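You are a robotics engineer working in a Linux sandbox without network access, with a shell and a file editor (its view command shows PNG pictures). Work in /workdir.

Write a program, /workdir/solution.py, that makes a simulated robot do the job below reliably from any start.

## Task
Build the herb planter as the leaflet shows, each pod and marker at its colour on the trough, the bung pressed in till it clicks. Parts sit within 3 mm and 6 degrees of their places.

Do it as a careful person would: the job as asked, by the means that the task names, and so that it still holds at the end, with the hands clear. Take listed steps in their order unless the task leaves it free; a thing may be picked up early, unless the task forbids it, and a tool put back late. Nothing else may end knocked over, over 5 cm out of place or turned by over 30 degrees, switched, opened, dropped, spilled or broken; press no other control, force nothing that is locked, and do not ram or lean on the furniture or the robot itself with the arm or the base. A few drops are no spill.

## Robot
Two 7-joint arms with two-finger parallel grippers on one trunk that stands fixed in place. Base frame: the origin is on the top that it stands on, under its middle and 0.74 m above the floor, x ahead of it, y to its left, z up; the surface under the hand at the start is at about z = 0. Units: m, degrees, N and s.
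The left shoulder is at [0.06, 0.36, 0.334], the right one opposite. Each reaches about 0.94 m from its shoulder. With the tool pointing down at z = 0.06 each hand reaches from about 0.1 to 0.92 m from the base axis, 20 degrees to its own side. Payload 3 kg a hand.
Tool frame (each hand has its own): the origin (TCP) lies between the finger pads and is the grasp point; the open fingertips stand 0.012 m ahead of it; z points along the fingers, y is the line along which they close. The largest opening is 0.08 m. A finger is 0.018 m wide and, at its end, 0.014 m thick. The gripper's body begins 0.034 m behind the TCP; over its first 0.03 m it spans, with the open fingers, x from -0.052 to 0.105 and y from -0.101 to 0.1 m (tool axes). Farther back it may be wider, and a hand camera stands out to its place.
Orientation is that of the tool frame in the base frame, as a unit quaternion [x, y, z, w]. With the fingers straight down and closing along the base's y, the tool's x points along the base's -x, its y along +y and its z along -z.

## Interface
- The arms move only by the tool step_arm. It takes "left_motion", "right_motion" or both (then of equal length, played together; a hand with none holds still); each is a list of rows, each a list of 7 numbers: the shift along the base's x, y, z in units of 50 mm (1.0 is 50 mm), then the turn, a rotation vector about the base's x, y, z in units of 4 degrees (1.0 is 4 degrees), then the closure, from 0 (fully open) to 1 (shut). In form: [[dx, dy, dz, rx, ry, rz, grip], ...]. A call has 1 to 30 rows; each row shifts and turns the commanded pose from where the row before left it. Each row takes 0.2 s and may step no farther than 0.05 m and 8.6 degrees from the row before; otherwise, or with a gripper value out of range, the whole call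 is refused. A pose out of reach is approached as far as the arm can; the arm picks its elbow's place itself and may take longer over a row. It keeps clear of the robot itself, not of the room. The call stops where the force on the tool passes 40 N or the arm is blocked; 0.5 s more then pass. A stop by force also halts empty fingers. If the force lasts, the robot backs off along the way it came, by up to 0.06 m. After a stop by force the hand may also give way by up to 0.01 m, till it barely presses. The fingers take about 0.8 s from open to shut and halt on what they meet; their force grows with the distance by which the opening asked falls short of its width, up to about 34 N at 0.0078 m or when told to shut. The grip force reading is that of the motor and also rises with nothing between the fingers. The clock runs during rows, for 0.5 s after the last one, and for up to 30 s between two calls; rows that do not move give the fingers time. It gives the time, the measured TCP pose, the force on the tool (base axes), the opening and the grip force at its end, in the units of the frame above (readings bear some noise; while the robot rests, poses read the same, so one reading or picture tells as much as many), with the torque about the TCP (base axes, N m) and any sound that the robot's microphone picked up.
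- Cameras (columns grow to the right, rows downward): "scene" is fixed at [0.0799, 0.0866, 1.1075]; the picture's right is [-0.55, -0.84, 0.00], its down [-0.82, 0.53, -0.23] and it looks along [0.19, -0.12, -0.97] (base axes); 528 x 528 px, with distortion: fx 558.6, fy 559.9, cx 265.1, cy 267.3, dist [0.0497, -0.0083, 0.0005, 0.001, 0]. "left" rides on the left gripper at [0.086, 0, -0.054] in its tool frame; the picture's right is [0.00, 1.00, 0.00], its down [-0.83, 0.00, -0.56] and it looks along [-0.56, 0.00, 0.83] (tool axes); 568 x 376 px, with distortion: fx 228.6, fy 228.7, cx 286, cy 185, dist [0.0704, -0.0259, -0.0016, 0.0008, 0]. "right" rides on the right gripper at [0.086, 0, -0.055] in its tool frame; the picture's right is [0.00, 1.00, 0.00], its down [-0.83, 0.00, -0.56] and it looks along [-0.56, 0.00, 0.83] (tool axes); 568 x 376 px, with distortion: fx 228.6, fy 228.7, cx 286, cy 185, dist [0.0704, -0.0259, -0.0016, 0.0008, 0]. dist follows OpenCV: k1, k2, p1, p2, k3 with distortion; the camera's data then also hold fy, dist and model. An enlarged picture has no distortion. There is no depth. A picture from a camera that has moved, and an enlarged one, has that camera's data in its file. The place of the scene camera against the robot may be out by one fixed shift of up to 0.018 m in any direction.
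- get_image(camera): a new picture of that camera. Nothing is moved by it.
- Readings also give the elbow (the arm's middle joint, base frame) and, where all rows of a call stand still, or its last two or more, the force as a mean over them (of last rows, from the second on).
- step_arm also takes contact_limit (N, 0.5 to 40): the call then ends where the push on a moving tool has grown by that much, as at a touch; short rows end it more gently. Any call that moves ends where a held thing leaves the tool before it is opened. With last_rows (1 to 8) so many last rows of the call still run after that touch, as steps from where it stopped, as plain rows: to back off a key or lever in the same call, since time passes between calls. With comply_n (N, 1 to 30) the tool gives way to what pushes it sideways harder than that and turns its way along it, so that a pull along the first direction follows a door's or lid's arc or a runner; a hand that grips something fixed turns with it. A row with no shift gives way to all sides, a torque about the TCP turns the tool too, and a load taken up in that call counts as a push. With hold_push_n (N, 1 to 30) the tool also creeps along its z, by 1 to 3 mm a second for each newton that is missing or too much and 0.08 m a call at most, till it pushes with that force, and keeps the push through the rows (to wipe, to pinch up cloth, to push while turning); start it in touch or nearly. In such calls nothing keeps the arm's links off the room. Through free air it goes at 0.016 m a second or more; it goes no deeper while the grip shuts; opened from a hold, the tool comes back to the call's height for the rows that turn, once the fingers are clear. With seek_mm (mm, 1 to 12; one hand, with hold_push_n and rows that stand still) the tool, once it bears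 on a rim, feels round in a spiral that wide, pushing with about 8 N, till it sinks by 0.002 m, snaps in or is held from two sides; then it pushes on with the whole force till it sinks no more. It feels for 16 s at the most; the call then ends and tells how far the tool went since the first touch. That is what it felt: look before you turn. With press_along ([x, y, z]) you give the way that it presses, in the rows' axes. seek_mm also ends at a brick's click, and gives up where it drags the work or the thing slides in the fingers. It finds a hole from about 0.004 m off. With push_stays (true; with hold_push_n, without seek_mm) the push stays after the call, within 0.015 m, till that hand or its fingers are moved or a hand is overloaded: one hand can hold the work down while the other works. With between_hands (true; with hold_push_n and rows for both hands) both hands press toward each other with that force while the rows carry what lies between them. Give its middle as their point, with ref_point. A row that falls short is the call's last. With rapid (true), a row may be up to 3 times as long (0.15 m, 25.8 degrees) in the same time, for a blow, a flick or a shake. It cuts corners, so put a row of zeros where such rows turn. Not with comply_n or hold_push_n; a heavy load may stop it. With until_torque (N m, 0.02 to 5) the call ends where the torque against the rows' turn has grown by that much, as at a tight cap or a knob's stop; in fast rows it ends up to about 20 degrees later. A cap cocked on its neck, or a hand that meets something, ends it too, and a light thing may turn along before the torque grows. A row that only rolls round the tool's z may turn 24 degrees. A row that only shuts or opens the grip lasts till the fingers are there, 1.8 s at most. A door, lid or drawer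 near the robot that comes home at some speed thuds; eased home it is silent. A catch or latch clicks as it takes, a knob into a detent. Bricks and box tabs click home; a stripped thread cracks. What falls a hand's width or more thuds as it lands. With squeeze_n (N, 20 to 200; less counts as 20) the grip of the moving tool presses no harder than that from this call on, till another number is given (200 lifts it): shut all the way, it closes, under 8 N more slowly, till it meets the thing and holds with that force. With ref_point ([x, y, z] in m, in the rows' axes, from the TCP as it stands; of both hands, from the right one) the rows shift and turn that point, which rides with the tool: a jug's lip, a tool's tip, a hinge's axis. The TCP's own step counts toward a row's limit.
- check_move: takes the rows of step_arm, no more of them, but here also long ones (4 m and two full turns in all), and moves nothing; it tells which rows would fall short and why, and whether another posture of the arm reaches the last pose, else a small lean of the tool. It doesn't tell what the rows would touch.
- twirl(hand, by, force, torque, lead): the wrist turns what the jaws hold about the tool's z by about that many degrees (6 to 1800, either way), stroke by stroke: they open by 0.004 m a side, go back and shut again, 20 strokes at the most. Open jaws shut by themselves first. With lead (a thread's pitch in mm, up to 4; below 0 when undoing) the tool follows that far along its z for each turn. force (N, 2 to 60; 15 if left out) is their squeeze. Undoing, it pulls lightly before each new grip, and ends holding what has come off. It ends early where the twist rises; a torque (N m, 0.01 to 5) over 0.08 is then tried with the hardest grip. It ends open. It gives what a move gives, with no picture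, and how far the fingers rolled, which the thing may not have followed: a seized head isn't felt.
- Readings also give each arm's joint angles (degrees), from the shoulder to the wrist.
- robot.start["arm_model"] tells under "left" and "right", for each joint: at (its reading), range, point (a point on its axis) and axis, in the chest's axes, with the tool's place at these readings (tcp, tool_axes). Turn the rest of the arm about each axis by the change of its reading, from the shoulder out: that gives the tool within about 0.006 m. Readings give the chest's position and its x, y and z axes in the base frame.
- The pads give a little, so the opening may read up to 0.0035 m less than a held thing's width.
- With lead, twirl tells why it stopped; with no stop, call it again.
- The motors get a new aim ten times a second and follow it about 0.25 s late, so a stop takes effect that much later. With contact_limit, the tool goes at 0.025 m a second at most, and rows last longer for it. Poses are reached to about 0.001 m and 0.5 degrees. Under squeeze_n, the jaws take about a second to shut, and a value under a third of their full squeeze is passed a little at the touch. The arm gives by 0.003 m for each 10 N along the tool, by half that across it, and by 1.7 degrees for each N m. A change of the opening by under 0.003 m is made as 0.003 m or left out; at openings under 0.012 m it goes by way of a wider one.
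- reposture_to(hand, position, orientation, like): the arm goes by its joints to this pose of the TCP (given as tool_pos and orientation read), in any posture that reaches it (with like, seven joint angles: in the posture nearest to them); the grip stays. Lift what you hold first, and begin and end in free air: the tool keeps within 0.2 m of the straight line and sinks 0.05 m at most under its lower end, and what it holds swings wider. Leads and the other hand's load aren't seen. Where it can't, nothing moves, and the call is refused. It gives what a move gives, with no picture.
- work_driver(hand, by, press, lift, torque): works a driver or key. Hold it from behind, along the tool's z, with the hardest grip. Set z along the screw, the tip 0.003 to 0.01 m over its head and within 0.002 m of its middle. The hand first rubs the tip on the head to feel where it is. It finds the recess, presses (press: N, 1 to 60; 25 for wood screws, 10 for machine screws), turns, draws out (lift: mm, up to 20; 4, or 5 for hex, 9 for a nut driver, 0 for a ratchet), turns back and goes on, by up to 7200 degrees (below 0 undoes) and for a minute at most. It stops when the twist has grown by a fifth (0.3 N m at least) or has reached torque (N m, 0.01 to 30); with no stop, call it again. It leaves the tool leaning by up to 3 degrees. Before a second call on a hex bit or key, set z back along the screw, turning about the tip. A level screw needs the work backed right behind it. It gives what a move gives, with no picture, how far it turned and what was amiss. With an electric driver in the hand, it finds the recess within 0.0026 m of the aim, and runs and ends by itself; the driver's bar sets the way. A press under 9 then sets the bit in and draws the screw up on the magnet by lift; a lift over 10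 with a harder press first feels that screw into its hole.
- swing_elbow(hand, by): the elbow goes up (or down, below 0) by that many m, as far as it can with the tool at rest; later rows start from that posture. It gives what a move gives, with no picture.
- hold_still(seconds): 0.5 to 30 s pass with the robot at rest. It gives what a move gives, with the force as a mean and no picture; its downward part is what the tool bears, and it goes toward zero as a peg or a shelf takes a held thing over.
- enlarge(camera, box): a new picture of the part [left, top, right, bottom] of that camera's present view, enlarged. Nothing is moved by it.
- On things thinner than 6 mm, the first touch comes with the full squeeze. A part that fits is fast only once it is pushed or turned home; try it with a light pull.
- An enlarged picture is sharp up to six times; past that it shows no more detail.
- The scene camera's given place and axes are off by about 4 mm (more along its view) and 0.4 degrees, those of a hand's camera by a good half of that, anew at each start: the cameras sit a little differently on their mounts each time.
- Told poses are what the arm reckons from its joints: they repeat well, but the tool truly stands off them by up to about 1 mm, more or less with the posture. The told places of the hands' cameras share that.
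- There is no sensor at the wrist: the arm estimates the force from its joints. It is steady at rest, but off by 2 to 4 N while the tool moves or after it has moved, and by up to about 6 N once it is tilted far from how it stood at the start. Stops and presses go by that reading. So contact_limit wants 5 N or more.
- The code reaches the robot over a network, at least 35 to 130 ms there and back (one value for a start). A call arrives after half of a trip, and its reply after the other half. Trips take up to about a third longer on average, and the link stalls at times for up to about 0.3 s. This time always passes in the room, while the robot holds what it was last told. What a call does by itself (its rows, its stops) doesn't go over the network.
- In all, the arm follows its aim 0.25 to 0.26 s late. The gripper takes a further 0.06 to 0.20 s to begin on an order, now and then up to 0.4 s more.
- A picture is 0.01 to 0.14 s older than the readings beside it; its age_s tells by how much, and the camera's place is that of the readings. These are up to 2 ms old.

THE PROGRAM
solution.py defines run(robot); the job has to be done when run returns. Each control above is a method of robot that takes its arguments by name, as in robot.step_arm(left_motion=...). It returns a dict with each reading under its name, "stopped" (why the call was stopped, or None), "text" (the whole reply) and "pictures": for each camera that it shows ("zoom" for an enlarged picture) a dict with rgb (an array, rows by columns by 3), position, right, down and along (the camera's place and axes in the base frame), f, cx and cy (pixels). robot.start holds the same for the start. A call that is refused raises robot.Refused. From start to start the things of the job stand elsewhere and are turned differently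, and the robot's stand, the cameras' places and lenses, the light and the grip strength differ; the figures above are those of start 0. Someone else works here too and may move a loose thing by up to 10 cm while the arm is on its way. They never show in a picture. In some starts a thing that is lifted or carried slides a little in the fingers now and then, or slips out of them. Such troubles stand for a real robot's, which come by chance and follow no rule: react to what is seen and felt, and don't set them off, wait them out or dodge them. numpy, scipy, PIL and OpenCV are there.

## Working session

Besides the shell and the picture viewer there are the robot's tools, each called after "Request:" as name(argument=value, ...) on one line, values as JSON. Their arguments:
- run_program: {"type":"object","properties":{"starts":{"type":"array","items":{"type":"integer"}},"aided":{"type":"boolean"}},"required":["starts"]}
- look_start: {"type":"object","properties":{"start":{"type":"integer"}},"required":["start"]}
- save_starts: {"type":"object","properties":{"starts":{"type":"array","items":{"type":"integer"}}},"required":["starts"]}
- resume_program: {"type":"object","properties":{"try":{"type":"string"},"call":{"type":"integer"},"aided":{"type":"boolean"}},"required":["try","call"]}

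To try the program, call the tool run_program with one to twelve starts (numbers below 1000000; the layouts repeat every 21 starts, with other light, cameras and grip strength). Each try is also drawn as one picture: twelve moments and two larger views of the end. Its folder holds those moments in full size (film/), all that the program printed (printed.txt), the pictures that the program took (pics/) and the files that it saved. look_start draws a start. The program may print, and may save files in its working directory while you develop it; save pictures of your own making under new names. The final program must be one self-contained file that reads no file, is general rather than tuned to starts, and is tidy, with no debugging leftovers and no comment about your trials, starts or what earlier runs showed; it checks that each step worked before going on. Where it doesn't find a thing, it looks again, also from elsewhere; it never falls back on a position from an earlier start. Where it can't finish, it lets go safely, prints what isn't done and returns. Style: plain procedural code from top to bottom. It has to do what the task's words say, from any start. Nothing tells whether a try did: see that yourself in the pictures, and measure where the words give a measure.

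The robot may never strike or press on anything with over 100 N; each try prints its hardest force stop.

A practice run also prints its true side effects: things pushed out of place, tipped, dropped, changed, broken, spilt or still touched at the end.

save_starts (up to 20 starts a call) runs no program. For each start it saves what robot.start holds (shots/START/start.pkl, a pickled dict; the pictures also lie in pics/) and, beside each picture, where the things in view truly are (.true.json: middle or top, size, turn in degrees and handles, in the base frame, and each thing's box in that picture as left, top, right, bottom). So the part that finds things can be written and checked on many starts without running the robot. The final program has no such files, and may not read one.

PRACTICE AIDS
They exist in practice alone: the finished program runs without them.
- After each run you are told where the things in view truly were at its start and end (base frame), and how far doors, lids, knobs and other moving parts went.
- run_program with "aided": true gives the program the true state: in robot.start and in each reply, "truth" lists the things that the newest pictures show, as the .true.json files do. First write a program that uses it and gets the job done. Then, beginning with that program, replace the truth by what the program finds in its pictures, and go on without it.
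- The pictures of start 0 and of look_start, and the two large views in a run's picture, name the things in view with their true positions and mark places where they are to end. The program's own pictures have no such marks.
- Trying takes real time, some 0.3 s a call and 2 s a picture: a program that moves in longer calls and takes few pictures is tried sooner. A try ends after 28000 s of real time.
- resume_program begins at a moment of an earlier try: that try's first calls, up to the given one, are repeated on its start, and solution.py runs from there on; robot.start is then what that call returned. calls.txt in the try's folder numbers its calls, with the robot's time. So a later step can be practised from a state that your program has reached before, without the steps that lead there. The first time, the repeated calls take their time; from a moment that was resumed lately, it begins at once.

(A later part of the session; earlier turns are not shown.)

```bash
cd /workdir && cat src/65_find.py src/70_plan.py
```

```text
# ---------------------------------------------------------------- finding things

SURE, LIKELY = 0.4, 0.27
CELL = 3.0
AREA = np.array([[40.0, -720], [680, 500]])


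def telling_colours(kind):
    """The colour that gives a part away, then its others that show well."""
    colours = [colour for colour, _ in PIECES[kind] if colour not in ('mark', 'clear', 'glass', 'white') or kind == 'bar']
    return [colour for colour in dict.fromkeys(colours) if colour != 'mark']


def colour_volume(views, colours, height):
    """For each cell of the space over the table, the share of the views that show one of these colours there."""
    size = tuple(int(n) for n in (AREA[1] - AREA[0]) / CELL)
    levels = np.arange(0, height + 2 * CELL, 2 * CELL)
    sums = np.zeros((len(levels), size[1], size[0], 2), np.float32)
    for view in views:
        like = np.max([colour_map(view, colour) for colour in colours], 0)
        layers = np.dstack([like, np.ones_like(like)]).astype(np.float32)
        lens = np.array([[view['f'], 0, view['centre'][0]], [0, view['f'], view['centre'][1]], [0, 0, 1]])
        mapping = lens @ inverse(camera_of(view))[:3]
        x, y = np.meshgrid(np.arange(size[0], dtype=np.float32), np.arange(size[1], dtype=np.float32))
        for level, z in enumerate(levels):
            plane = mapping @ np.array([[CELL, 0, AREA[0, 0]], [0, CELL, AREA[0, 1]], [0, 0, z], [0, 0, 1]])
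            ahead = np.float32(plane[2, 0]) * x + np.float32(plane[2, 1]) * y + np.float32(plane[2, 2]) > 60
            sums[level] += cv2.warpPerspective(layers, plane, size, flags=cv2.INTER_LINEAR | cv2.WARP_INVERSE_MAP) * ahead[..., None]
    return sums[..., 0] / (sums[..., 1] + 0.3)


def volume_at(volume, points):
    cells = np.rint((points - [*AREA[0], 0]) / [CELL, CELL, 2 * CELL]).astype(int)
    x, y, z = (np.clip(cells[..., k], 0, volume.shape[2 - k] - 1) for k in range(3))
    return volume[z, y, x]


@lru_cache(None)
def probes_of(kind):
    """Points inside the telling piece of a part, inside the whole of it, and just outside it."""
    colours = telling_colours(kind)
    low, high = corners_of(kind)[[0, -1]]
    cloud = np.random.default_rng(2).uniform(low - 8, high + 8, (30000, 3))
    depth = [distance([solid for colour, solid in PIECES[kind] if colour in some], cloud) for some in (colours[:1], colours)]
    openings = [(shape, at, size + [0, 0, 20]) for colour, (shape, at, size) in PIECES[kind] if colour == 'mark']
    if kind == 'plate':
        depth = [np.maximum(d, -distance(openings, cloud)) for d in depth]
    inner = [cloud[d < 0.3 * d.min()][:30] for d in depth]
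    return inner[0], inner[1], cloud[(depth[1] > 4) & (depth[1] < 7)][:50]


def guesses(views, kind, floors, count, tilts=None):
    """Resting poses of a kind of part that the colours in the views speak for, best first."""
    colours = telling_colours(kind)
    height = max(floors) + min(span_of(kind), 170 if is_round(kind) else 72)
    telling = colour_volume(views, colours[:1], height)
    whole = telling if len(colours) == 1 else colour_volume(views, colours, height)
    key, inner, outer = probes_of(kind)
    anchor = key[np.argmin(np.linalg.norm(key - key.mean(0), axis=1))]
    found = []
    for floor in floors:
        for tilt in RESTS[family(kind)] if tilts is None else tilts:
            upright = is_round(kind) and tilt in (0, 180)
            yaws = [0] if upright else np.arange(0, 360, min(20, 800 / span_of(kind)))
            rest = resting(kind, tilt, 0, [0, 0, floor])
            level = telling[min(int(round(carry(rest, anchor)[2] / (2 * CELL))), len(telling) - 1)]
            seeds = np.argwhere(level > max(0.2, 0.4 * level.max()))[:, ::-1] * CELL + AREA[0]
            seeds = np.pad(seeds[::1 + len(seeds) // (6000 if upright else 1200)], ((0, 0), (0, 1)))
            for yaw in yaws if len(seeds) else []:
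                pose = frame(axes=rot(2, yaw)) @ rest
                pose[:2, 3] -= carry(pose, anchor)[:2]
                around = carry(pose, outer)
                shares = [volume_at(volume, seeds[:, None] + points).mean(1) for volume, points in (
                    (telling, carry(pose, key)), (whole, carry(pose, inner)), (whole, around[around[:, 2] > floor - 5]))]
                scores = (shares[0] + shares[1]) / 2 - 0.7 * shares[2]
                for _ in range(count):
                    best = scores.argmax()
                    found.append((scores[best], tilt, shifted(pose, seeds[best])))
                    scores[np.linalg.norm(seeds - seeds[best], axis=1) < 25] = -1
    chosen = []
    for score, tilt, pose in sorted(found, key=lambda guess: -guess[0]):
        near = [other for _, other, at in chosen if np.linalg.norm(carry(at, anchor) - carry(pose, anchor)) < 25]
        if score > 0.08 and tilt not in near and len(chosen) < count:
            chosen.append((score, tilt, pose))
    return chosen


def levelled(kind, pose):
    """The same pose of a part; a round one is spun so that its x axis lies level."""
    if not is_round(kind):
        return pose
    across = np.cross(UP, pose[:3, 2]) + [1e-4, 0, 0]
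    across = unit(across - (across @ pose[:3, 2]) * pose[:3, 2])
    return frame(pose[:3, 3], np.array([across, np.cross(pose[:3, 2], across), pose[:3, 2]]).T)


def spun_like(kind, pose, like):
    """The same pose of a part; a round one is spun so that it differs least from another pose."""
    return frame(pose[:3, 3], tip_onto(like[:3, 2], pose[:3, 2]) @ like[:3, :3]) if is_round(kind) else pose


def colour_share(views, part, pose):
    """How much of what some views should show of a part in this pose has its colours."""
    points, hiders, shares = carry(pose, np.vstack(probes_of(part['kind'])[:2])), solids_around(part), []
    for view in views:
        colours, shown = samples_at(view, points[None])
        shown[0] &= ~hidden(hiders + hand_solids(view['tool'], view['opening']), camera_of(view)[:3, 3], points)
        shares.extend(np.max([likeness(view, colour, colours) for colour in telling_colours(part['kind'])], 0)[shown])
    return np.mean(shares) if shares else 0


def rated(views, part, guess, spreads=([6, 6, 2, 5, 5, 8], [2, 2, 2, 5, 5, 4])):
    """Fits a part from a guess. Gives a score for the match, which falls if the pose is impossible, and the pose."""
    pose, score, seen, hiders = guess, 1, 0, solids_around(part)
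    for spread in spreads:
        if score > 0.1:
            pose, score, seen = fit(views, part['kind'], pose, spread, hiders, slack=0.5)
    gap = support_gap(part, pose)
    return score * seen / (seen + 25) / (1 + max(0, gap - 2) / 12 + max(0, -gap - 2) / 5), pose


def grounded(views, part, score, pose):
    """Prefers a pose in which a part rests on its floor, and square if it nearly is, unless the pictures speak against it."""
    tilt = 180 * round(tilt_of(pose) / 180)
    if abs(tilt_of(pose) - tilt) > 9:
        rest, spread = shifted(pose, -UP * np.clip(support_gap(part, pose), -6, 6)), [3, 3, 0.3, 2, 2, 2]
    else:
        middle = middle_of(part['kind'])
        axes = tip_onto(pose[:3, 2], UP * np.cos(np.radians(tilt))) @ pose[:3, :3]
        rest = frame(carry(pose, middle) - axes @ middle, axes)
        lowest = carry(rest, corners_of(part['kind']))[:, 2].min()
        floor = min([0, MAT_TOP, lowest + 3], key=lambda height: abs(height - lowest))
        rest, spread = shifted(rest, UP * (floor - lowest) * (floor in (0, MAT_TOP))), [1.5, 1.5, 1.2, 0.2, 0.2, 2]
    rest_score, rest = rated(views, part, rest, [spread])
    return (max(score, rest_score), rest) if rest_score > 0.88 * score else (score, pose)


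def best_of(entries):
    return max(entries, key=lambda entry: entry[0])


def best_rest(views, part, pose, floors):
    """Tries all the ways in which a part can rest about where a pose has it; gives the best score and pose."""
    kind = part['kind']
    lowest = carry(pose, surface_of(kind))[:, 2].min()
    spot = [*carry(pose, middle_of(kind))[:2], max([height for height in floors if height < lowest + 5] or [0])]
    rests = [resting(kind, tilt, yaw, spot) for tilt in RESTS[family(kind)] + [22]
             for yaw in ([0] if is_round(kind) and tilt % 180 == 0 else range(0, 360, 45))]
    best = best_of([rated(views, part, rest) for rest in rests + [pose]])
    return best_of([best, rated(views, part, best[1])])


def locate(views, parts, floors):
    """Looks in some views for lost parts of one kind, and notes the poses of those that it finds."""
    kind, parts = parts[0]['kind'], list(parts)
    tried = [rated(views, parts[0], guess) for _, _, guess in guesses(views, kind, floors, 2 + 4 * len(parts))]
    homes = [now['mat'] @ frame(place) for place in HOLDER_PLACES.get(family(kind), [])]
    for home in homes + [seat_pose(part['bound for']) for part in parts if part['bound for']]:
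        score, pose = rated(views, parts[0], home, [[1, 1, 0.5, 0.3, 0.3, 0.5]])
        tried.append((1.3 * score * (support_gap(parts[0], pose) > -2.5), pose))
    for _ in range(len(parts) + 2):
        if not tried or not parts:
            break
        score, pose = best_of(tried)
        middle = carry(pose, middle_of(kind))
        if score < SURE or (kind == 'bung' and score < 0.7):
            score, pose = best_of([(score, pose), best_rest(views, parts[0], pose, floors)])
        score, pose = grounded(views, parts[0], score, pose)
        body = placed(pose, solids_of(kind))
        tried = [(rating, at) for rating, at in tried if distance(body, carry(at, surface_of(kind)), 5).min() > -3
                 and np.linalg.norm(carry(at, middle_of(kind)) - middle) > 12]
        if score > LIKELY:
            parts.pop(0).update(pose=levelled(kind, pose), score=score)


def find_trough(views):
    """The trough's pose, from its colour and then its edges; None if it is not in the views."""
    top = colour_volume(views, ['trough'], TOP)[int(TOP / (2 * CELL))]
    cells = CELL * np.stack(np.broadcast_arrays(*np.meshgrid(np.arange(-60, 61), np.arange(-60, 61)), 0), -1)
    matches = []
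    for yaw in range(0, 180, 3):
        inside = (np.abs(cells @ rot(2, yaw)) <= corners_of('trough')[-1]).all(-1)
        _, match, _, cell = cv2.minMaxLoc(cv2.filter2D(top, -1, np.float32(inside), borderType=cv2.BORDER_CONSTANT))
        matches.append((match, frame([*(AREA[0] + CELL * np.array(cell)), 0], rot(2, yaw))))
    best = (0.45, None)
    for half_turn in (0, 180):
        for slide in (0, -25, 25, -50, 50):
            pose = best_of(matches)[1] @ frame([slide, 0, 0], rot(2, half_turn))
            for spread in ([14, 9, 1, 0.2, 0.2, 3], [4, 4, 1, 0.2, 0.2, 1]):
                pose, score, _ = fit(views, 'trough', pose, spread, [], slack=1.5)
            best = best_of([best, (score, pose)])
    return best[1]


def samples_at(view, points):
    """A view's colours at a grid of points, and which of the points it shows."""
    pixels = project(view, points)
    return cv2.remap(view['smooth'], np.float32(pixels), None, cv2.INTER_LINEAR), in_picture(view, pixels)


def find_leaflet(views):
    """A solid round the leaflet, which leans back behind the mat: in its plane the views agree on its print."""
    sheet = np.stack(np.broadcast_arrays(np.arange(-140.0, 140, 2), 0, np.arange(70.0, 200, 2)[:, None]), -1)
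    best = (-np.inf, None)
    for back in range(160, 230, 3):
        for yaw in np.arange(-7.5, 8, 1.5):
            pose = now['mat'] @ frame([0, back, 0], rot(2, yaw) @ rot(0, -30))
            prints = []
            for view in views:
                colours, shown = samples_at(view, carry(pose, sheet))
                if shown.mean() > 0.15:
                    light = np.log(colours.mean(2) + 8)
                    detail = cv2.GaussianBlur(light, (0, 0), 1.2) - cv2.GaussianBlur(light, (0, 0), 5)
                    prints.append(np.clip(detail, -0.1, 0.1) * cv2.erode(np.uint8(shown), np.ones((13, 13))))
            best = best_of([best, ((np.sum(prints, 0) ** 2).sum() - np.sum(np.square(prints)), pose)])
    return placed(best[1], [box([-245, -3, 0], [320, 60, 325])])[0]


def read_labels(views):
    """The colours of the three labels on the trough's front, from its left; None if they are not all seen."""
    patch = np.stack(np.broadcast_arrays(np.arange(-21.0, 22, 3), -53.5, np.array([[25.0], [28.0]])), -1)
    votes, solids = np.zeros((3, len(HERBS))), solids_around()
    for view in views:
        eye = camera_of(view)[:3, 3]
        if angle(eye - now['trough'][:3, 3], -now['trough'][:3, 1]) > 70:
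            continue
        for k in range(3):
            points = carry(now['trough'], patch + [(k - 1) * PITCH, 0, 0])
            colours, shown = samples_at(view, points)
            shown &= ~hidden(solids, eye, points.reshape(-1, 3)).reshape(shown.shape)
            votes[k] += [(likeness(view, herb, 2 * colours) * shown).sum() for herb in HERBS]
    order = votes.argmax(1)
    return [HERBS[k] for k in order] if len(set(order)) == 3 and votes.max(1).min() > 4 else None
# ---------------------------------------------------------------- choosing how to hold a part

# For each kind: the point between the pads, the width there, how far ahead of the TCP it lies, and a cost.
GRIPS = {
    'plate': [((x, 0, 8), 23.2, 6, 0) for x in (-33, 33)],
    'basket': [((0, 0, 51), 52, 9.5, 0), ((0, 0, 35), 41, 4, 4), ((0, 0, 12), 36.5, 4, 12)],
    'pod': [((0, 0, 57), 34.6, 8.5, 0), ((0, 0, 48), 34.6, 4, 3), ((0, 0, 14), 30, 4, 12)],
    'dome': [((0, 0, 48), 16, 7, 0), ((0, 0, 22), 59, 4, 5)],
    'marker': [((0, 0, 36), 34, 3, 0), ((0, 0, 25), 34, 3, 8)],
    'bung': [((0, 0, 15), 27.5, 6, 0), ((0, 0, 4), 21.2, 8, 10)],
    'tube': [((0, 0, z), 19.6, 3, cost) for z, cost in ((74, 0), (42, 12), (12, 14))],
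    'float': [((0, 0, 93), 12.5, 5, 0), ((0, 0, 50), 5, 5, 14), ((0, 0, 11), 13, 5, 12)],
    'post': [((0, 0, z), 14, 4, cost) for z, cost in ((145, 0), (100, 1), (55, 12), (15, 14))],
    'bar': [((x, 0, 6.5), 32, 6, 0) for x in (-120, 120)],
}
SPARE_OPENING = 10.0
STEEPEST = 61.0
EASY, HARD = 12, 36
HEIGHTS = np.array([0, 6, 14, 25, 40, 55, 70, 85, 100, 120, 145, 175, 210.0])


def turns_of(kind):
    """The turns about its axis after which a part is the same as before."""
    return frame(axes=rot(2, np.arange(0, 360, 15) if is_round(kind) else [0]))


def own_gap(kind, tools, opening):
    """The room between the hand, at some poses in a part's frame, and that part. Fingers go into the plate's holes."""
    return ball_gap(solids_of(kind), tools, PALM_BALLS if kind == 'plate' else np.vstack([PALM_BALLS, finger_balls(opening)]), 3)


@lru_cache(None)
def holds_of(kind):
    """The ways to hold a part: the tool's pose in the part's frame, the width and a cost."""
    holds = []
    tilts = {'plate': [0], 'bar': [0, -10, 10, -20, 20]}.get(kind, np.arange(-180, 180, 7.5))
    for point, width, depth, cost in GRIPS[family(kind)]:
        for spin in [0] if is_round(kind) else [0, 180] if kind == 'bar' else [90, 270]:
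            for tilt in tilts:
                for side, ahead in [(side, ahead) for side in (0, -5, 5) for ahead in {depth, (depth + 11) / 2, 11}]:
                    axes = rot(2, spin) @ rot(1, tilt) @ DOWN
                    tool = frame(point - axes @ [side, 0, ahead], axes)
                    blind = kind == 'bar' and point[0] * axes[0, 0] < 0
                    if not blind and own_gap(kind, tool, width + 7) > 2:
                        holds.append({'tool': tool, 'width': width, 'leeway': max(0, 6 - ahead),
                                      'cost': cost + abs(side) / 2.5 + (ahead - depth) / 2})
    return holds


def tight_holds(part):
    """For a round part that stands too near to something for the usual holds: the roomiest of many random ones."""
    kind, solids, chance = part['kind'], solids_around(part), np.random.default_rng(3)
    point, width, depth, _ = GRIPS[family(kind)][0]
    low, high = np.array([-360, -14, -180, -6, depth]), np.array([360, 14, 180, 6, 12])
    trials = chance.uniform(low, high, (40000, 5))
    for scatter in (1, 0.6, 0.4, 0.2):
        spin, roll, tilt, side, ahead = trials.T[..., None]
        axes = (rot(2, spin) @ rot(0, roll) @ rot(1, tilt) @ DOWN)[:, 0]
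        holds = frame(point - side * axes[:, :, 0] - ahead * axes[:, :, 2], axes)
        usable = lean_cost(part['pose'] @ holds) < np.inf
        trials, holds, tools = trials[usable], holds[usable], part['pose'] @ holds[usable]
        room = np.min([ball_gap(solids, tools, PALM_BALLS, 10) - 2.4, ball_gap(BODY, tools, HULL_BALLS) - 26,
                       3 * ball_gap(solids, tools, finger_balls(width + SPARE_OPENING), 4) - 2,
                       3 * own_gap(kind, holds, width + 8) - 2], 0)
        costs = np.abs(trials[:, 1]) / 5 + np.maximum(0, 6 - room)
        best = np.argsort(costs)[:300]
        trials = np.clip(trials[best] + scatter * chance.normal(0, [6, 3, 5, 2, 1], (15, len(best), 5)), low, high).reshape(-1, 5)
    return [{'tool': holds[k], 'width': width, 'leeway': 0, 'cost': costs[k]} for k in best if room[k] > 0]


def lean_cost(tools):
    """Low for a hand that points down and closes level; infinite where it leans too far."""
    lean, slope = angle(tools[..., :3, 2], -UP), np.abs(90 - angle(tools[..., :3, 1], UP))
    return np.where((lean < STEEPEST) & (slope < 27), lean / 10 + (lean / 35) ** 2 + slope / 4, np.inf)


def approaches(part, poses, hold, opening, costs, watch):
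    """The free ways of the hand down to a part in one of these poses, with the points to watch in view. Each is a
    cost, the part's pose, and the tool's poses at the part and above it."""
    kind, solids = part['kind'], solids_around(part)
    balls = np.vstack([PALM_BALLS, finger_balls(opening)])
    wanted = np.where(balls[:, 2] < -33, 12, np.where(balls[:, 2] > 5, 1.5, 4.5))
    loaded = np.vstack([balls, load_balls(kind, inverse(hold['tool']))])
    costs = costs + lean_cost(poses @ hold['tool'])
    poses, costs = poses[costs < np.inf], costs[costs < np.inf]
    free = ball_gap(solids, poses @ hold['tool'], balls, 3) > 0.4 if len(poses) else []
    found = []
    for pose, cost in zip(poses[free], costs[free]):
        tool = pose @ hold['tool']
        path = np.array([shifted(tool, height * unit(UP - tool[2, 1] * tool[:3, 1])) for height in HEIGHTS])
        gaps = distance(solids, carry(path, loaded[:, :3]), 45) - loaded[:, 3]
        above = (gaps.min(1) > 17) & ((carry(path, loaded[:, :3])[..., 2] - loaded[:, 3]).min(1) > 94)
        above &= own_gap(kind, inverse(pose) @ path, opening) >= 3
        above &= HEIGHTS >= 40
        top = above.argmax()
        gaps = gaps[:top + 1, :len(balls)].min(0)
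        if not above.any() or (gaps < wanted / 5).any() or own_gap(kind, inverse(pose) @ path, opening).min() < 0.2:
            continue
        unseen = hidden(solids, (path[3] @ MOUNT['left'])[:3, 3], carry(pose, watch)).mean()
        found.append((cost + 10 * np.maximum(0, 1 - gaps / wanted).max() ** 2 + 4 * unseen, pose, tool, path[top]))
    return found


def stance(hand, part, ways, near):
    """Of some ways down to a part, the one that an arm takes best from a posture; None if it can take none."""
    ways = [(cost + np.sum(miss_cost(hand, np.array([tool, top]))), pose, tool, top) for cost, pose, tool, top in ways]
    options = [(way, postures(hand, way[3], np.arange(-197.0, 108, 6))) for way in ways]
    options = [(way, joints) for way, found in options for joints in found[joint_room(found) > 6]]
    if not options:
        return None
    joints = np.array([joints for _, joints in options])
    costs = [way[0] for way, _ in options] + posture_cost(hand, joints) + np.abs(joints - near).max(1) / 70
    order = np.argsort(costs)[:150]
    solids, best = solids_around(part), None
    for k in order[arm_gap(hand, joints[order], solids, REST) > 13][:16]:
        if best and costs[k] >= best['cost']:
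            break
        _, pose, tool, top = options[k][0]
        track = follow(hand, joints[k], [shifted(top, (tool - top)[:3, 3] * share) for share in (1 / 3, 2 / 3, 1)])
        if track is not None and arm_gap(hand, track, solids, REST).min() > 10:
            cost = costs[k] + max(0, posture_cost(hand, track[-1]) - posture_cost(hand, joints[k]))
            cost += max(0, 35 - self_gap(hand, track, REST).min()) / 5
            if best is None or cost < best['cost']:
                best = {'cost': cost, 'pose': pose, 'tool': tool, 'top': top, 'joints': joints[k]}
    return best


def ways_to_take(part, hold):
    poses = part['pose'] @ turns_of(part['kind'])
    return approaches(part, poses, hold, hold['width'] + SPARE_OPENING, np.zeros(len(poses)), surface_of(part['kind'])[::37])


def ways_to_put(part, hold, goal):
    """Where the fingers would be in the way at its seat, a part may be let go short of it."""
    opening, ways = hold['width'] + SPARE_OPENING, []
    for short in [short for short in (0, 2.5, 6, 12) if short == 0 or (goal['step'] and short < depth_of(part['kind']) / 3)]:
        found = approaches(part, shifted(goal['poses'], short * UP), hold, opening, goal['costs'] + 1.5 * short, goal['watch'])
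        ways += found
        if len(found) > len(goal['poses']) // 3:
            break
    return ways


def cheapest(plans):
    return min(filter(None, plans), key=lambda plan: plan['cost'], default=None)


def plan_move(part, goal, holds=None):
    """The best hand, hold and stance for taking a part so that it can be put at its goal; None if there is none."""
    starts = part['pose'] @ turns_of(part['kind'])
    holds = holds_of(part['kind']) if holds is None else holds
    bounds = [hold['cost'] + lean_cost(starts @ hold['tool']).min()
              + np.min(goal['costs'] + lean_cost(goal['poses'] @ hold['tool']), initial=np.inf) for hold in holds]
    plans = []
    for k in np.argsort(bounds):
        if bounds[k] == np.inf or len(plans) > 5 or (plans and bounds[k] + 7 > min(plan['cost'] for plan in plans)):
            break
        takes = ways_to_take(part, holds[k])
        puts = takes and ways_to_put(part, holds[k], goal)
        for hand in HANDS if puts else []:
            take = stance(hand, part, takes, joints_of(hand))
            put = take and stance(hand, part, puts, take['joints'])
            if put:
                plans.append(dict(take, part=part, hand=hand, hold=holds[k], goal=goal, cost=holds[k]['cost'] + take['cost'] + put['cost']))
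    return cheapest(plans)


def seat_goal(part, step):
    """A part's seat on the trough as a goal. Flat parts keep the way they face, where they can, unless the seat is
    only a spare one."""
    kind, around = part['kind'], np.radians(np.arange(0, 360, 30))
    watch = np.stack([14 * np.cos(around), 14 * np.sin(around), np.full(12, depth_of(kind) + 2)], 1)
    any_way = is_round(kind) or step['spare']
    poses = seat_pose(step) @ frame(axes=rot(2, np.arange(0, 360, 15 if any_way else 180)))
    costs = 6.0 * (poses[:, :3, 0] @ part['pose'][:3, 0] < -0.5) * (not any_way) + EASY * step['spare']
    return {'step': step, 'poses': poses, 'costs': costs, 'watch': watch}


def free_spots(part, count):
    """Places on the mat or the table, well away from other things, where a part can be set down."""
    spots = [(u, v, MAT_TOP) for u in range(-360, 341, 20) for v in range(-100, 121, 20)]
    spots = carry(now['mat'], spots + [(u, v, 0) for u in range(-200, 321, 20) for v in (-185, -205)])
    room = distance(BODY + now['fixtures'][1:] + things_around(part), spots + 15 * UP, 110)
    merit = room - np.linalg.norm(spots - part['pose'][:3, 3], axis=1) / 12 - np.maximum(0, 260 - spots[:, 0]) / 5
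    merit[room < span_of(part['kind']) / 2 + 15] = -np.inf
    chosen = []
    while len(chosen) < count and merit.max() > -np.inf:
        chosen.append(spots[merit.argmax()])
        merit[np.linalg.norm(spots - chosen[-1], axis=1) < 70] = -np.inf
    return chosen


@lru_cache(None)
def handy_holds(kind, tilt):
    """A few holds by which a part that rests at a tilt, far from other things, can be taken and turned toward upright."""
    slant = tilt - min(tilt / 2, 45)
    holds = sorted(holds_of(kind), key=lambda hold: abs(angle(hold['tool'][:3, 2], -UP) - slant) / 3 + hold['cost'])
    alone = {'kind': kind, 'pose': resting(kind, tilt, 0, [500, 1000, 0])}
    return list(islice((hold for hold in holds if ways_to_take(alone, hold)), 4))


def handiness(part, tilt, yaw, spot):
    """The cost of taking a part again after it has been left on a spot."""
    before, part['pose'] = part['pose'], resting(part['kind'], tilt, yaw, spot)
    ways = [way for hold in handy_holds(part['kind'], tilt) for way in ways_to_take(part, hold)]
    stances = [stance(hand, part, ways, FOLDED) for hand in HANDS]
    part['pose'] = before
    return min([chosen['cost'] for chosen in stances if chosen] + [60]) + tilt / 8


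def spot_goal(part, tilt):
    """Free spots as a goal, with a part resting there at a tilt or, if it is squat, so near it that it settles."""
    kind, poses, costs = part['kind'], [], []
    offs = [0] if span_of(kind) > 70 else [0, -10, 10, 24] if tilt else [0, 10]
    yaws, options = range(0, 360, 30), []
    for spot in free_spots(part, 4):
        alike = is_round(kind) and tilt % 180 == 0 and handiness(part, tilt, 0, spot)
        options += [(alike or handiness(part, tilt, yaw, spot), yaw, spot) for yaw in yaws]
    for cost, yaw, spot in sorted(options, key=lambda option: option[0])[:24]:
        for off in offs:
            for spin in (90, 270) if is_round(kind) and tilt + off else (0,):
                poses.append(resting(kind, tilt + off, yaw, spot) @ frame(axes=rot(2, spin)))
                costs.append(cost + abs(off) / 4)
    return {'step': None, 'poses': np.reshape(poses, (-1, 4, 4)), 'costs': np.array(costs), 'watch': middle_of(kind)[None]}


def resting_goals(part, tilt):
    """Where a part can be left for a while at a tilt. A marker stands only in a hole; those of the posts are free."""
    if family(part['kind']) == 'marker' and not tilt:
        return [seat_goal(part, {'kind': part['kind'], 'place': place, 'spare': True}) for place in POST_PLACES]
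    return [spot_goal(part, tilt)]


def plan_to_spot(part):
    """A move after which a part lies better: nearer to upright, or in a roomier place. The more often it has been
    shifted, the less another move is worth that leaves its tilt as it is."""
    kind, tilt_now = part['kind'], tilt_of(part['pose'])
    goals = [(tilt, goal) for tilt in RESTS[family(kind)] if tilt < tilt_now + 12 for goal in resting_goals(part, tilt)]
    plans = [(tilt, plan_move(part, goal)) for tilt, goal in goals]
    if is_round(kind) and not any(plan for _, plan in plans):
        plans = [(tilt, plan_move(part, goal, tight_holds(part))) for tilt, goal in goals[-1:]]
    plans = [(tilt, dict(plan, cost=plan['cost'] + 15 * part['shifts'] * (tilt > tilt_now - 12))) for tilt, plan in plans if plan]
    return min(plans, key=lambda entry: entry[1]['cost'] + entry[0] / 4)[1] if plans else None


def plan_to_clear(part, step):
    """A move that takes away the loose neighbour which keeps the hands from a part."""
    loose = [other for other in now['parts'] if other is not part and other['pose'] is not None and other['seat'] is None]
    for other in sorted(loose, key=lambda other: np.linalg.norm((other['pose'] - part['pose'])[:2, 3]))[:4]:
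        pose, other['pose'] = other['pose'], None
        helps = plan_move(part, seat_goal(part, step)) or plan_to_spot(part)
        other['pose'] = pose
        plan = helps and plan_to_spot(other)
        if plan:
            return plan
    return None


def plan_step(step, parts):
    """The next move for a step: of one of these parts to its seat, or, where that is hard, one that prepares for it."""
    parts, best = sorted(parts, key=lambda part: -part['pose'][0, 3]), None
    for part in parts:
        if best is None or best['cost'] > EASY:
            best = cheapest([best, plan_move(part, seat_goal(part, step))])
    if best is None or best['cost'] > HARD:
        best = cheapest([best] + [plan_to_spot(part) for part in parts])
    return best or cheapest(plan_to_clear(part, step) for part in parts)
```

```bash
cd /workdir && cat src/75_survey.py src/90_run.py; cat dev/tail.py dev/build.sh
```

```text
# ---------------------------------------------------------------- looking round

# The hand, the point that it looks at (in the mat's frame), and the bearing, slant and distance of its view.
VIEWPOINTS = [('left', (0, 20, 40), 0, 42, 340), ('left', (-60, 0, 40), -90, 12, 400), ('left', (-200, -30, 40), 180, 15, 390),
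              ('right', (250, 0, 40), 0, 25, 400), ('right', (290, 0, 40), 70, 8, 420), ('right', (40, 0, 40), 100, 30, 380),
              ('right', (230, -20, 40), 180, 15, 400)]
MORE_VIEWPOINTS = [('right', (0, -50, 30), 15, 45, 300), ('right', (150, -170, 0), -150, 10, 340), ('left', (-280, 0, 30), 20, 25, 360),
                   ('left', (-120, -160, 0), 160, 10, 340), ('right', (400, 30, 0), -40, 20, 380), ('left', (0, 110, 30), -90, 0, 330)]
SEARCH_ORDER = ['plate', 'bar', 'post', 'float', 'tube', 'pod', 'marker', 'bung', 'dome', 'basket']


def views_from(hand, target, bearing, slant, reach):
    return wide_views(hand) if aim_camera(hand, np.array(target, float), bearing, slant, reach) else []


def views_over_mat(hand, target, *sight):
    return views_from(hand, carry(now['mat'], target), *sight)


def lost_parts():
    return [part for part in now['parts'] if part['pose'] is None]


def locate_lost(views, floors=(0, MAT_TOP)):
    for kind in sorted(dict.fromkeys(part['kind'] for part in lost_parts()), key=lambda kind: SEARCH_ORDER.index(family(kind))):
        locate(views, [part for part in lost_parts() if part['kind'] == kind], floors)


def sight_trough():
    """Looks down on the table from high up until the trough is seen; gives the views."""
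    views = []
    for hand, target, bearing in (('left', (330, -90, 30), 0), ('left', (330, 60, 30), -60), ('right', (330, -240, 30), 60)):
        views += views_from(hand, target, bearing, 5, 470)
        trough = find_trough(views) if views else None
        if trough is not None:
            return views, trough
    return views, None


def survey():
    """Finds the trough, the leaflet and the parts, and gives the order of the herbs' labels; None if that fails."""
    views, trough = sight_trough()
    if trough is None:
        return None
    now['mat'] = trough
    for viewpoint in VIEWPOINTS:
        views += views_over_mat(*viewpoint)
    now['mat'] = now['trough'] = calibrate(views, trough)
    balance_colours(views, now['trough'])
    fixtures = placed(now['mat'], GROUND + HOLDERS) + [find_leaflet(views)]
    for viewpoint in MORE_VIEWPOINTS + [None]:
        now['fixtures'] = fixtures
        locate_lost(views)
        herbs = read_labels(views)
        if viewpoint is None or (herbs and not lost_parts()):
            return herbs
        now['fixtures'] = fixtures + UNSEEN[:2]
        views += views_over_mat(*viewpoint)


def regain_trough():
    """Finds the trough anew after it has been moved."""
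    _, trough = sight_trough()
    if trough is None:
        raise Setback('the trough is nowhere to be seen')
    set_trough(trough @ frame(axes=rot(2, 180 * (trough[:3, 0] @ now['trough'][:3, 0] < 0))))


def search(part):
    """Looks for a lost part: round the place where it was last seen, then everywhere."""
    spot = np.array([*part['last seen'][:2], 30])
    hand = 'left' if spot[1] > now['mat'][1, 3] else 'right'
    inward = -90 if hand == 'left' else 90
    sights = [(hand, spot, inward, 5, 340), (hand, spot, 0, 25, 340), (hand, spot, 180, 15, 340), (OTHER[hand], spot, -inward, 15, 380)]
    sights += [(hand, carry(now['mat'], target), *sight) for hand, target, *sight in VIEWPOINTS + MORE_VIEWPOINTS]
    views, part['sought'] = [], True
    for count, sight in enumerate(sights, 1):
        views += views_from(*sight)
        if count in (2, 4, 8, 11, len(sights)) and views:
            locate_lost(views)
            if part['pose'] is None:
                locate_lost(views, (SEAT_HEIGHTS['post'][0], TOP, SEAT_HEIGHTS['dome'][0]))
            if part['pose'] is not None:
                return True
    return False
# ---------------------------------------------------------------- the job

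def steps_for(herbs):
    """The leaflet's steps in their order: the kind of part and its place on the trough."""
    pots = [(k * PITCH, 8) for k in (-1, 0, 1)]
    steps = ([('plate', (0, 8))] + [('basket', pot) for pot in pots] + [(herb + ' pod', pot) for herb, pot in zip(herbs, pots)]
             + [('dome', pot) for pot in pots] + [(herb + ' marker', (pot[0], -39)) for herb, pot in zip(herbs, pots)]
             + [('bung', (-121, -30)), ('tube', (121, -30)), ('float', (121, -30))]
             + [('post', place) for place in POST_PLACES] + [('bar', (0, 8))])
    return [{'kind': kind, 'place': place, 'spare': False} for kind, place in steps]


def parts_for(step):
    """The loose parts that could serve a step, after a search for any that have gone missing."""
    for part in lost_parts():
        if not part['sought']:
            search(part)
    parts = [part for part in now['parts'] if part['kind'] == step['kind'] and part['seat'] is None]
    if all(part['pose'] is None for part in parts) and not search(parts[0]):
        raise Setback('the %s is nowhere to be seen' % step['kind'])
    return [part for part in parts if part['pose'] is not None]


def move_part(plan):
    """Takes a part and puts it at its goal; if that fails three times, it is set down."""
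    part, hand, step = plan['part'], plan['hand'], plan['goal']['step']
    take(plan)
    for _ in range(3):
        if now['held'][hand]:
            attempt(put, hand, seat_goal(part, step) if step else plan['goal'])
    if now['held'][hand]:
        set_down(hand)


def bring_part(step):
    """Makes one move toward having a part at a step's seat, unless one has already fallen into place."""
    parts = parts_for(step)
    for part in parts:
        if sits_at(step, part['pose']):
            part['seat'] = step
            return
    plan = plan_step(step, parts)
    if plan is None:
        lose(parts[0], 'cannot be taken as it seems to lie')
    move_part(plan)


def try_step(step):
    """One go at a step; tells whether it is done."""
    if all(part['seat'] != step for part in now['parts']):
        bring_part(step)
    for part in now['parts']:
        if part['seat'] == step and part['kind'] == 'bung':
            return any(attempt(press_home, part) for _ in range(3)) or lose(part, 'does not go home')
        if part['seat'] == step:
            return confirm(part)
    return False


def do_step(step):
    return any(attempt(try_step, step) for _ in range(10))


def build(steps):
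    """Does the steps in their order as far as it can; gives those that are left."""
    for number, step in enumerate(steps):
        if not do_step(step):
            return steps[number:]
    return []


def finish(left):
    """Frees and parks the hands, and tells what is left to do."""
    for hand in HANDS:
        if now['held'][hand]:
            attempt(set_down, hand)
        rise(hand)
        travel(hand, REST)
    print('Not done: %s.' % ', '.join(step['kind'] for step in left) if left else 'The planter is built.')


def begin(robot):
    now.clear()
    now.update({'robot': robot, 'trough': None, 'fixtures': UNSEEN, 'lens': robot.start['pictures'], 'heard': '',
                'missed': {hand: [] for hand in HANDS}})
    for name, first in (('closure', 0), ('held', None), ('camera fix', np.eye(4)),
                        ('tool offset', np.zeros(3)), ('colour cast', np.zeros(2))):
        now[name] = dict.fromkeys(HANDS, first)
    now['parts'] = [{'kind': step['kind'], 'pose': None, 'seat': None, 'bound for': None, 'sought': True, 'shifts': 0,
                     'last seen': np.array([330.0, -90, 0])} for step in steps_for(HERBS)]
    note(robot.start)
    now['aim'] = {hand: tool_of(hand) for hand in HANDS}


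def run(robot):
    begin(robot)
    travel('right', REST)
    herbs = survey() or survey()
    if herbs is None:
        print('The trough or its labels could not be made out.')
    finish(build(steps_for(herbs)) if herbs else steps_for(HERBS))


# ======== development logging
import pickle as _pk, time as _tm, traceback as _tb
np.set_printoptions(precision=2,suppress=True,linewidth=190)
import builtins as _bi
_DBG=open('debug.txt','w')
def print(*a,**k):
    _bi.print(*a,file=_DBG,flush=True)
    if str(a[0]).startswith(('Not done','The planter','Traceback','The trough')): _bi.print(*a)
_LOG={'views':[],'fits':[],'events':[]}
_LOUD=[False]; _KEYS=set()
def _t(): return '[%4d %3d]'%(now['readings'].get('t',0),len(_LOG['views']))
def _pv(p): return np.concatenate([p[:3,3],[tilt_of(p),heading(p[:3,0])]])
def _d(a,b): return np.concatenate([(inverse(a)@b)[:3,3],Rotation.from_matrix((inverse(a)@b)[:3,:3]).as_rotvec(degrees=True)])
def _state(): return {k:_pk.loads(_pk.dumps(now.get(k))) for k in ('parts','mat','trough','fixtures','camera fix','colour cast')}
def _wrap(name,before=None,after=None):
    f=globals()[name]
    def g(*a,**k):
        c=before(*a,**k) if before else None
        r=f(*a,**k)
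        if after: after(r,c,*a,**k)
        return r
    globals()[name]=g
def _photo(v,c,*a):
    v['id']=len(_LOG['views']); _LOG['views'].append({k:x for k,x in v.items() if k not in('rgb','smooth')})
_wrap('photograph',after=_photo)
def _note(r,c,reply):
    s={k:v for k,v in reply.items() if k not in _KEYS and not k.startswith('stopped in')} if _KEYS and 'left_tool_pos' in reply else None
    if not _KEYS: _KEYS.update(reply); _KEYS.update(['stopped','text','pictures','truth','stops so far']+[h+x for h in HANDS for x in ('_mean force'," joints allow a turn about the tool's z of")])
    if reply.get('stopped') or s: print(_t(),'     stopped:',str(reply.get('stopped')).replace('the force on the tool changed by as much as was asked','touch').split('; the commanded')[0][:160],s or '')
    if 'text' in reply: _LOG['events'].append((len(_LOG['views']),reply['text'],reply.get('truth')))
_wrap('note',after=_note)
def _ev(tag,part,views,**k): _LOG['fits'].append(dict(tag=tag,kind=part['kind'],pose=part['pose'],idx=[p is part for p in now['parts']].index(True),views=[v['id'] for v in views],state=_state(),**k))
def _survey(r,c):
    print(_t(),'survey',r,_pv(now['trough']),{h:_d(np.eye(4),now['camera fix'][h]) for h in HANDS})
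    print('   ',' | '.join('%s %s'%(p['kind'],'LOST' if p['pose'] is None else '%.2f'%p['score']+(' t%d'%tilt_of(p['pose']) if tilt_of(p['pose'])>2 else '')) for p in now['parts'])); _LOG['world']=_state()
_wrap('survey',after=_survey)
_wrap('plan_step',before=lambda s,p:_tm.process_time(),after=lambda r,c,s,p:print(_t(),'== %s: %s cost %.0f lean %.0f yaw %.0f at %s %s (%.0fs)'%(r['part']['kind'],r['hand'],r['cost'],angle(r['tool'][:3,2],-UP),heading(r['tool'][:3,0]),_pv(r['part']['pose']).round(),'' if r['goal']['step'] else 'STAGE',_tm.process_time()-c) if r else '== NO PLAN'))
_wrap('search',before=lambda p:print(_t(),'search',p['kind'],p['last seen']),after=lambda r,c,p:print(_t(),'  found',r and (_pv(p['pose']),'%.2f'%p['score'])))
def _stood(r,c,views,part,score,pose):
    if _LOUD[0]: print(_t(),'   refit %.2f (was %.2f)'%(r[0],part['score']),(r[1]-part['pose'])[:3,3],'tilt %.1f free %.2f/%.1f'%(tilt_of(r[1]),score,tilt_of(pose))); _ev('refit',dict.__call__(part) if 0 else part,views,result=r)
_wrap('grounded',after=_stood)
_r0=refit
def refit(*a):
    _LOUD[0]=True
    try: return _r0(*a)
    finally: _LOUD[0]=False
_wrap('take',after=lambda r,c,plan:print(_t(),'   held %.1f'%plan['part']['width'],_d(inverse(plan['hold']['tool']),plan['part']['in hand'])))
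def _lih(r,c,h,views):
    p=now['held'][h]; k=p['kind']; b=np.array([[0,0,0.],[0,0,corners_of(k)[-1,2]]]); d=carry(p['in hand'],b)-carry(c,b)
    print(_t(),'   in hand %.2f bottom %s top %s turn %s'%(r,d[0],d[1],turn_between(c,p['in hand']))); _ev('hand',p,views,prior=c,hand=h)
_wrap('look_in_hand',before=lambda h,v:now['held'][h]['in hand'],after=_lih)
_wrap('track_trough',before=lambda v,p:now['trough'],after=lambda r,c,v,p:(print(_t(),'   trough %.2f'%_S[0],_d(c,now['trough'])[[0,1,2,5]]),_ev('trough',p,v,result=(0,now['trough']),prior=c)))
def _sink(r,c,h,b):
    p=now['held'][h]; print(_t(),'   sink left %.1f'%r,'F',reading(h,'contact_force'),'off',tool_of(h)[:2,3]-b[:2],'at',carry(inverse(now['trough']),(tool_of(h)@p['in hand'])[:3,3]) if p else '','open %.1f'%opening_of(h))
_wrap('sink',before=lambda h,b:tool_of(h),after=_sink)
def _play(r,c,h,rows,**o):
    if 'hold_push_n' in o: print(_t(),'   push moved',(tool_of(h)-c)[:3,3],'F',reading(h,'contact_force'))
_wrap('play',before=lambda h,*a,**o:tool_of(h),after=_play)
_S=[0]
_wrap('fit',after=lambda r,c,*a,**k:_S.__setitem__(0,r[1]))
_wrap('seated_pose',after=lambda r,c,v,p:(print(_t(),'   confirm %.2f'%r[0],_d(p['pose'],r[1]),'' if sits_at(p['seat'],r[1]) else 'OFF'),_ev('confirm',p,v,result=r)))
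_wrap('set_down',before=lambda h:print(_t(),'set down'))
_wrap('regain_trough',before=lambda:print(_t(),'regain'),after=lambda r,c:print(_t(),'  trough now',_pv(now['trough'])))
_run=run
def run(robot):
    try: _run(robot)
    except Exception: _tb.print_exc(); print(_tb.format_exc())
    finally:
        _LOG['end']=_state(); _pk.dump(_LOG,open('log.pkl','wb')); print('cpu %.0f'%_tm.process_time())

_wrap('glide',after=lambda r,c,h,t:print(_t(),'   glide',t[-1][:3,3]))
_wrap('reposture',after=lambda r,c,h,q:(not r or np.abs(q-joints_of(h)).max()>20) and print(_t(),'   reposture',r,q.round(),joints_of(h).round()))
def _save(step):
    s={k:v for k,v in now.items() if k not in('robot','lens')}; s['readings']={k:v for k,v in now['readings'].items() if k not in('pictures','truth','text')}
    s['lens']={h:dict(now['lens'][h],rgb=now['lens'][h]['rgb'].shape) for h in HANDS}
    _LOG.setdefault('saves',[]).append((step,_pk.dumps(s),dict(SEAT_HEIGHTS)))
_wrap('do_step',before=_save)
#!/bin/bash
# usage: build.sh [extra files]  -> solution.py
cd /workdir
python3 - "$@" <<'P'
import glob,sys
s='\n\n'.join(open(f).read() for f in sorted(glob.glob('src/*.py')))
for f in sys.argv[1:]: s+=open(f).read()
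open('solution.py','w').write(s)
compile(s,'solution.py','exec'); print(len(s.splitlines()),'lines')
P
```

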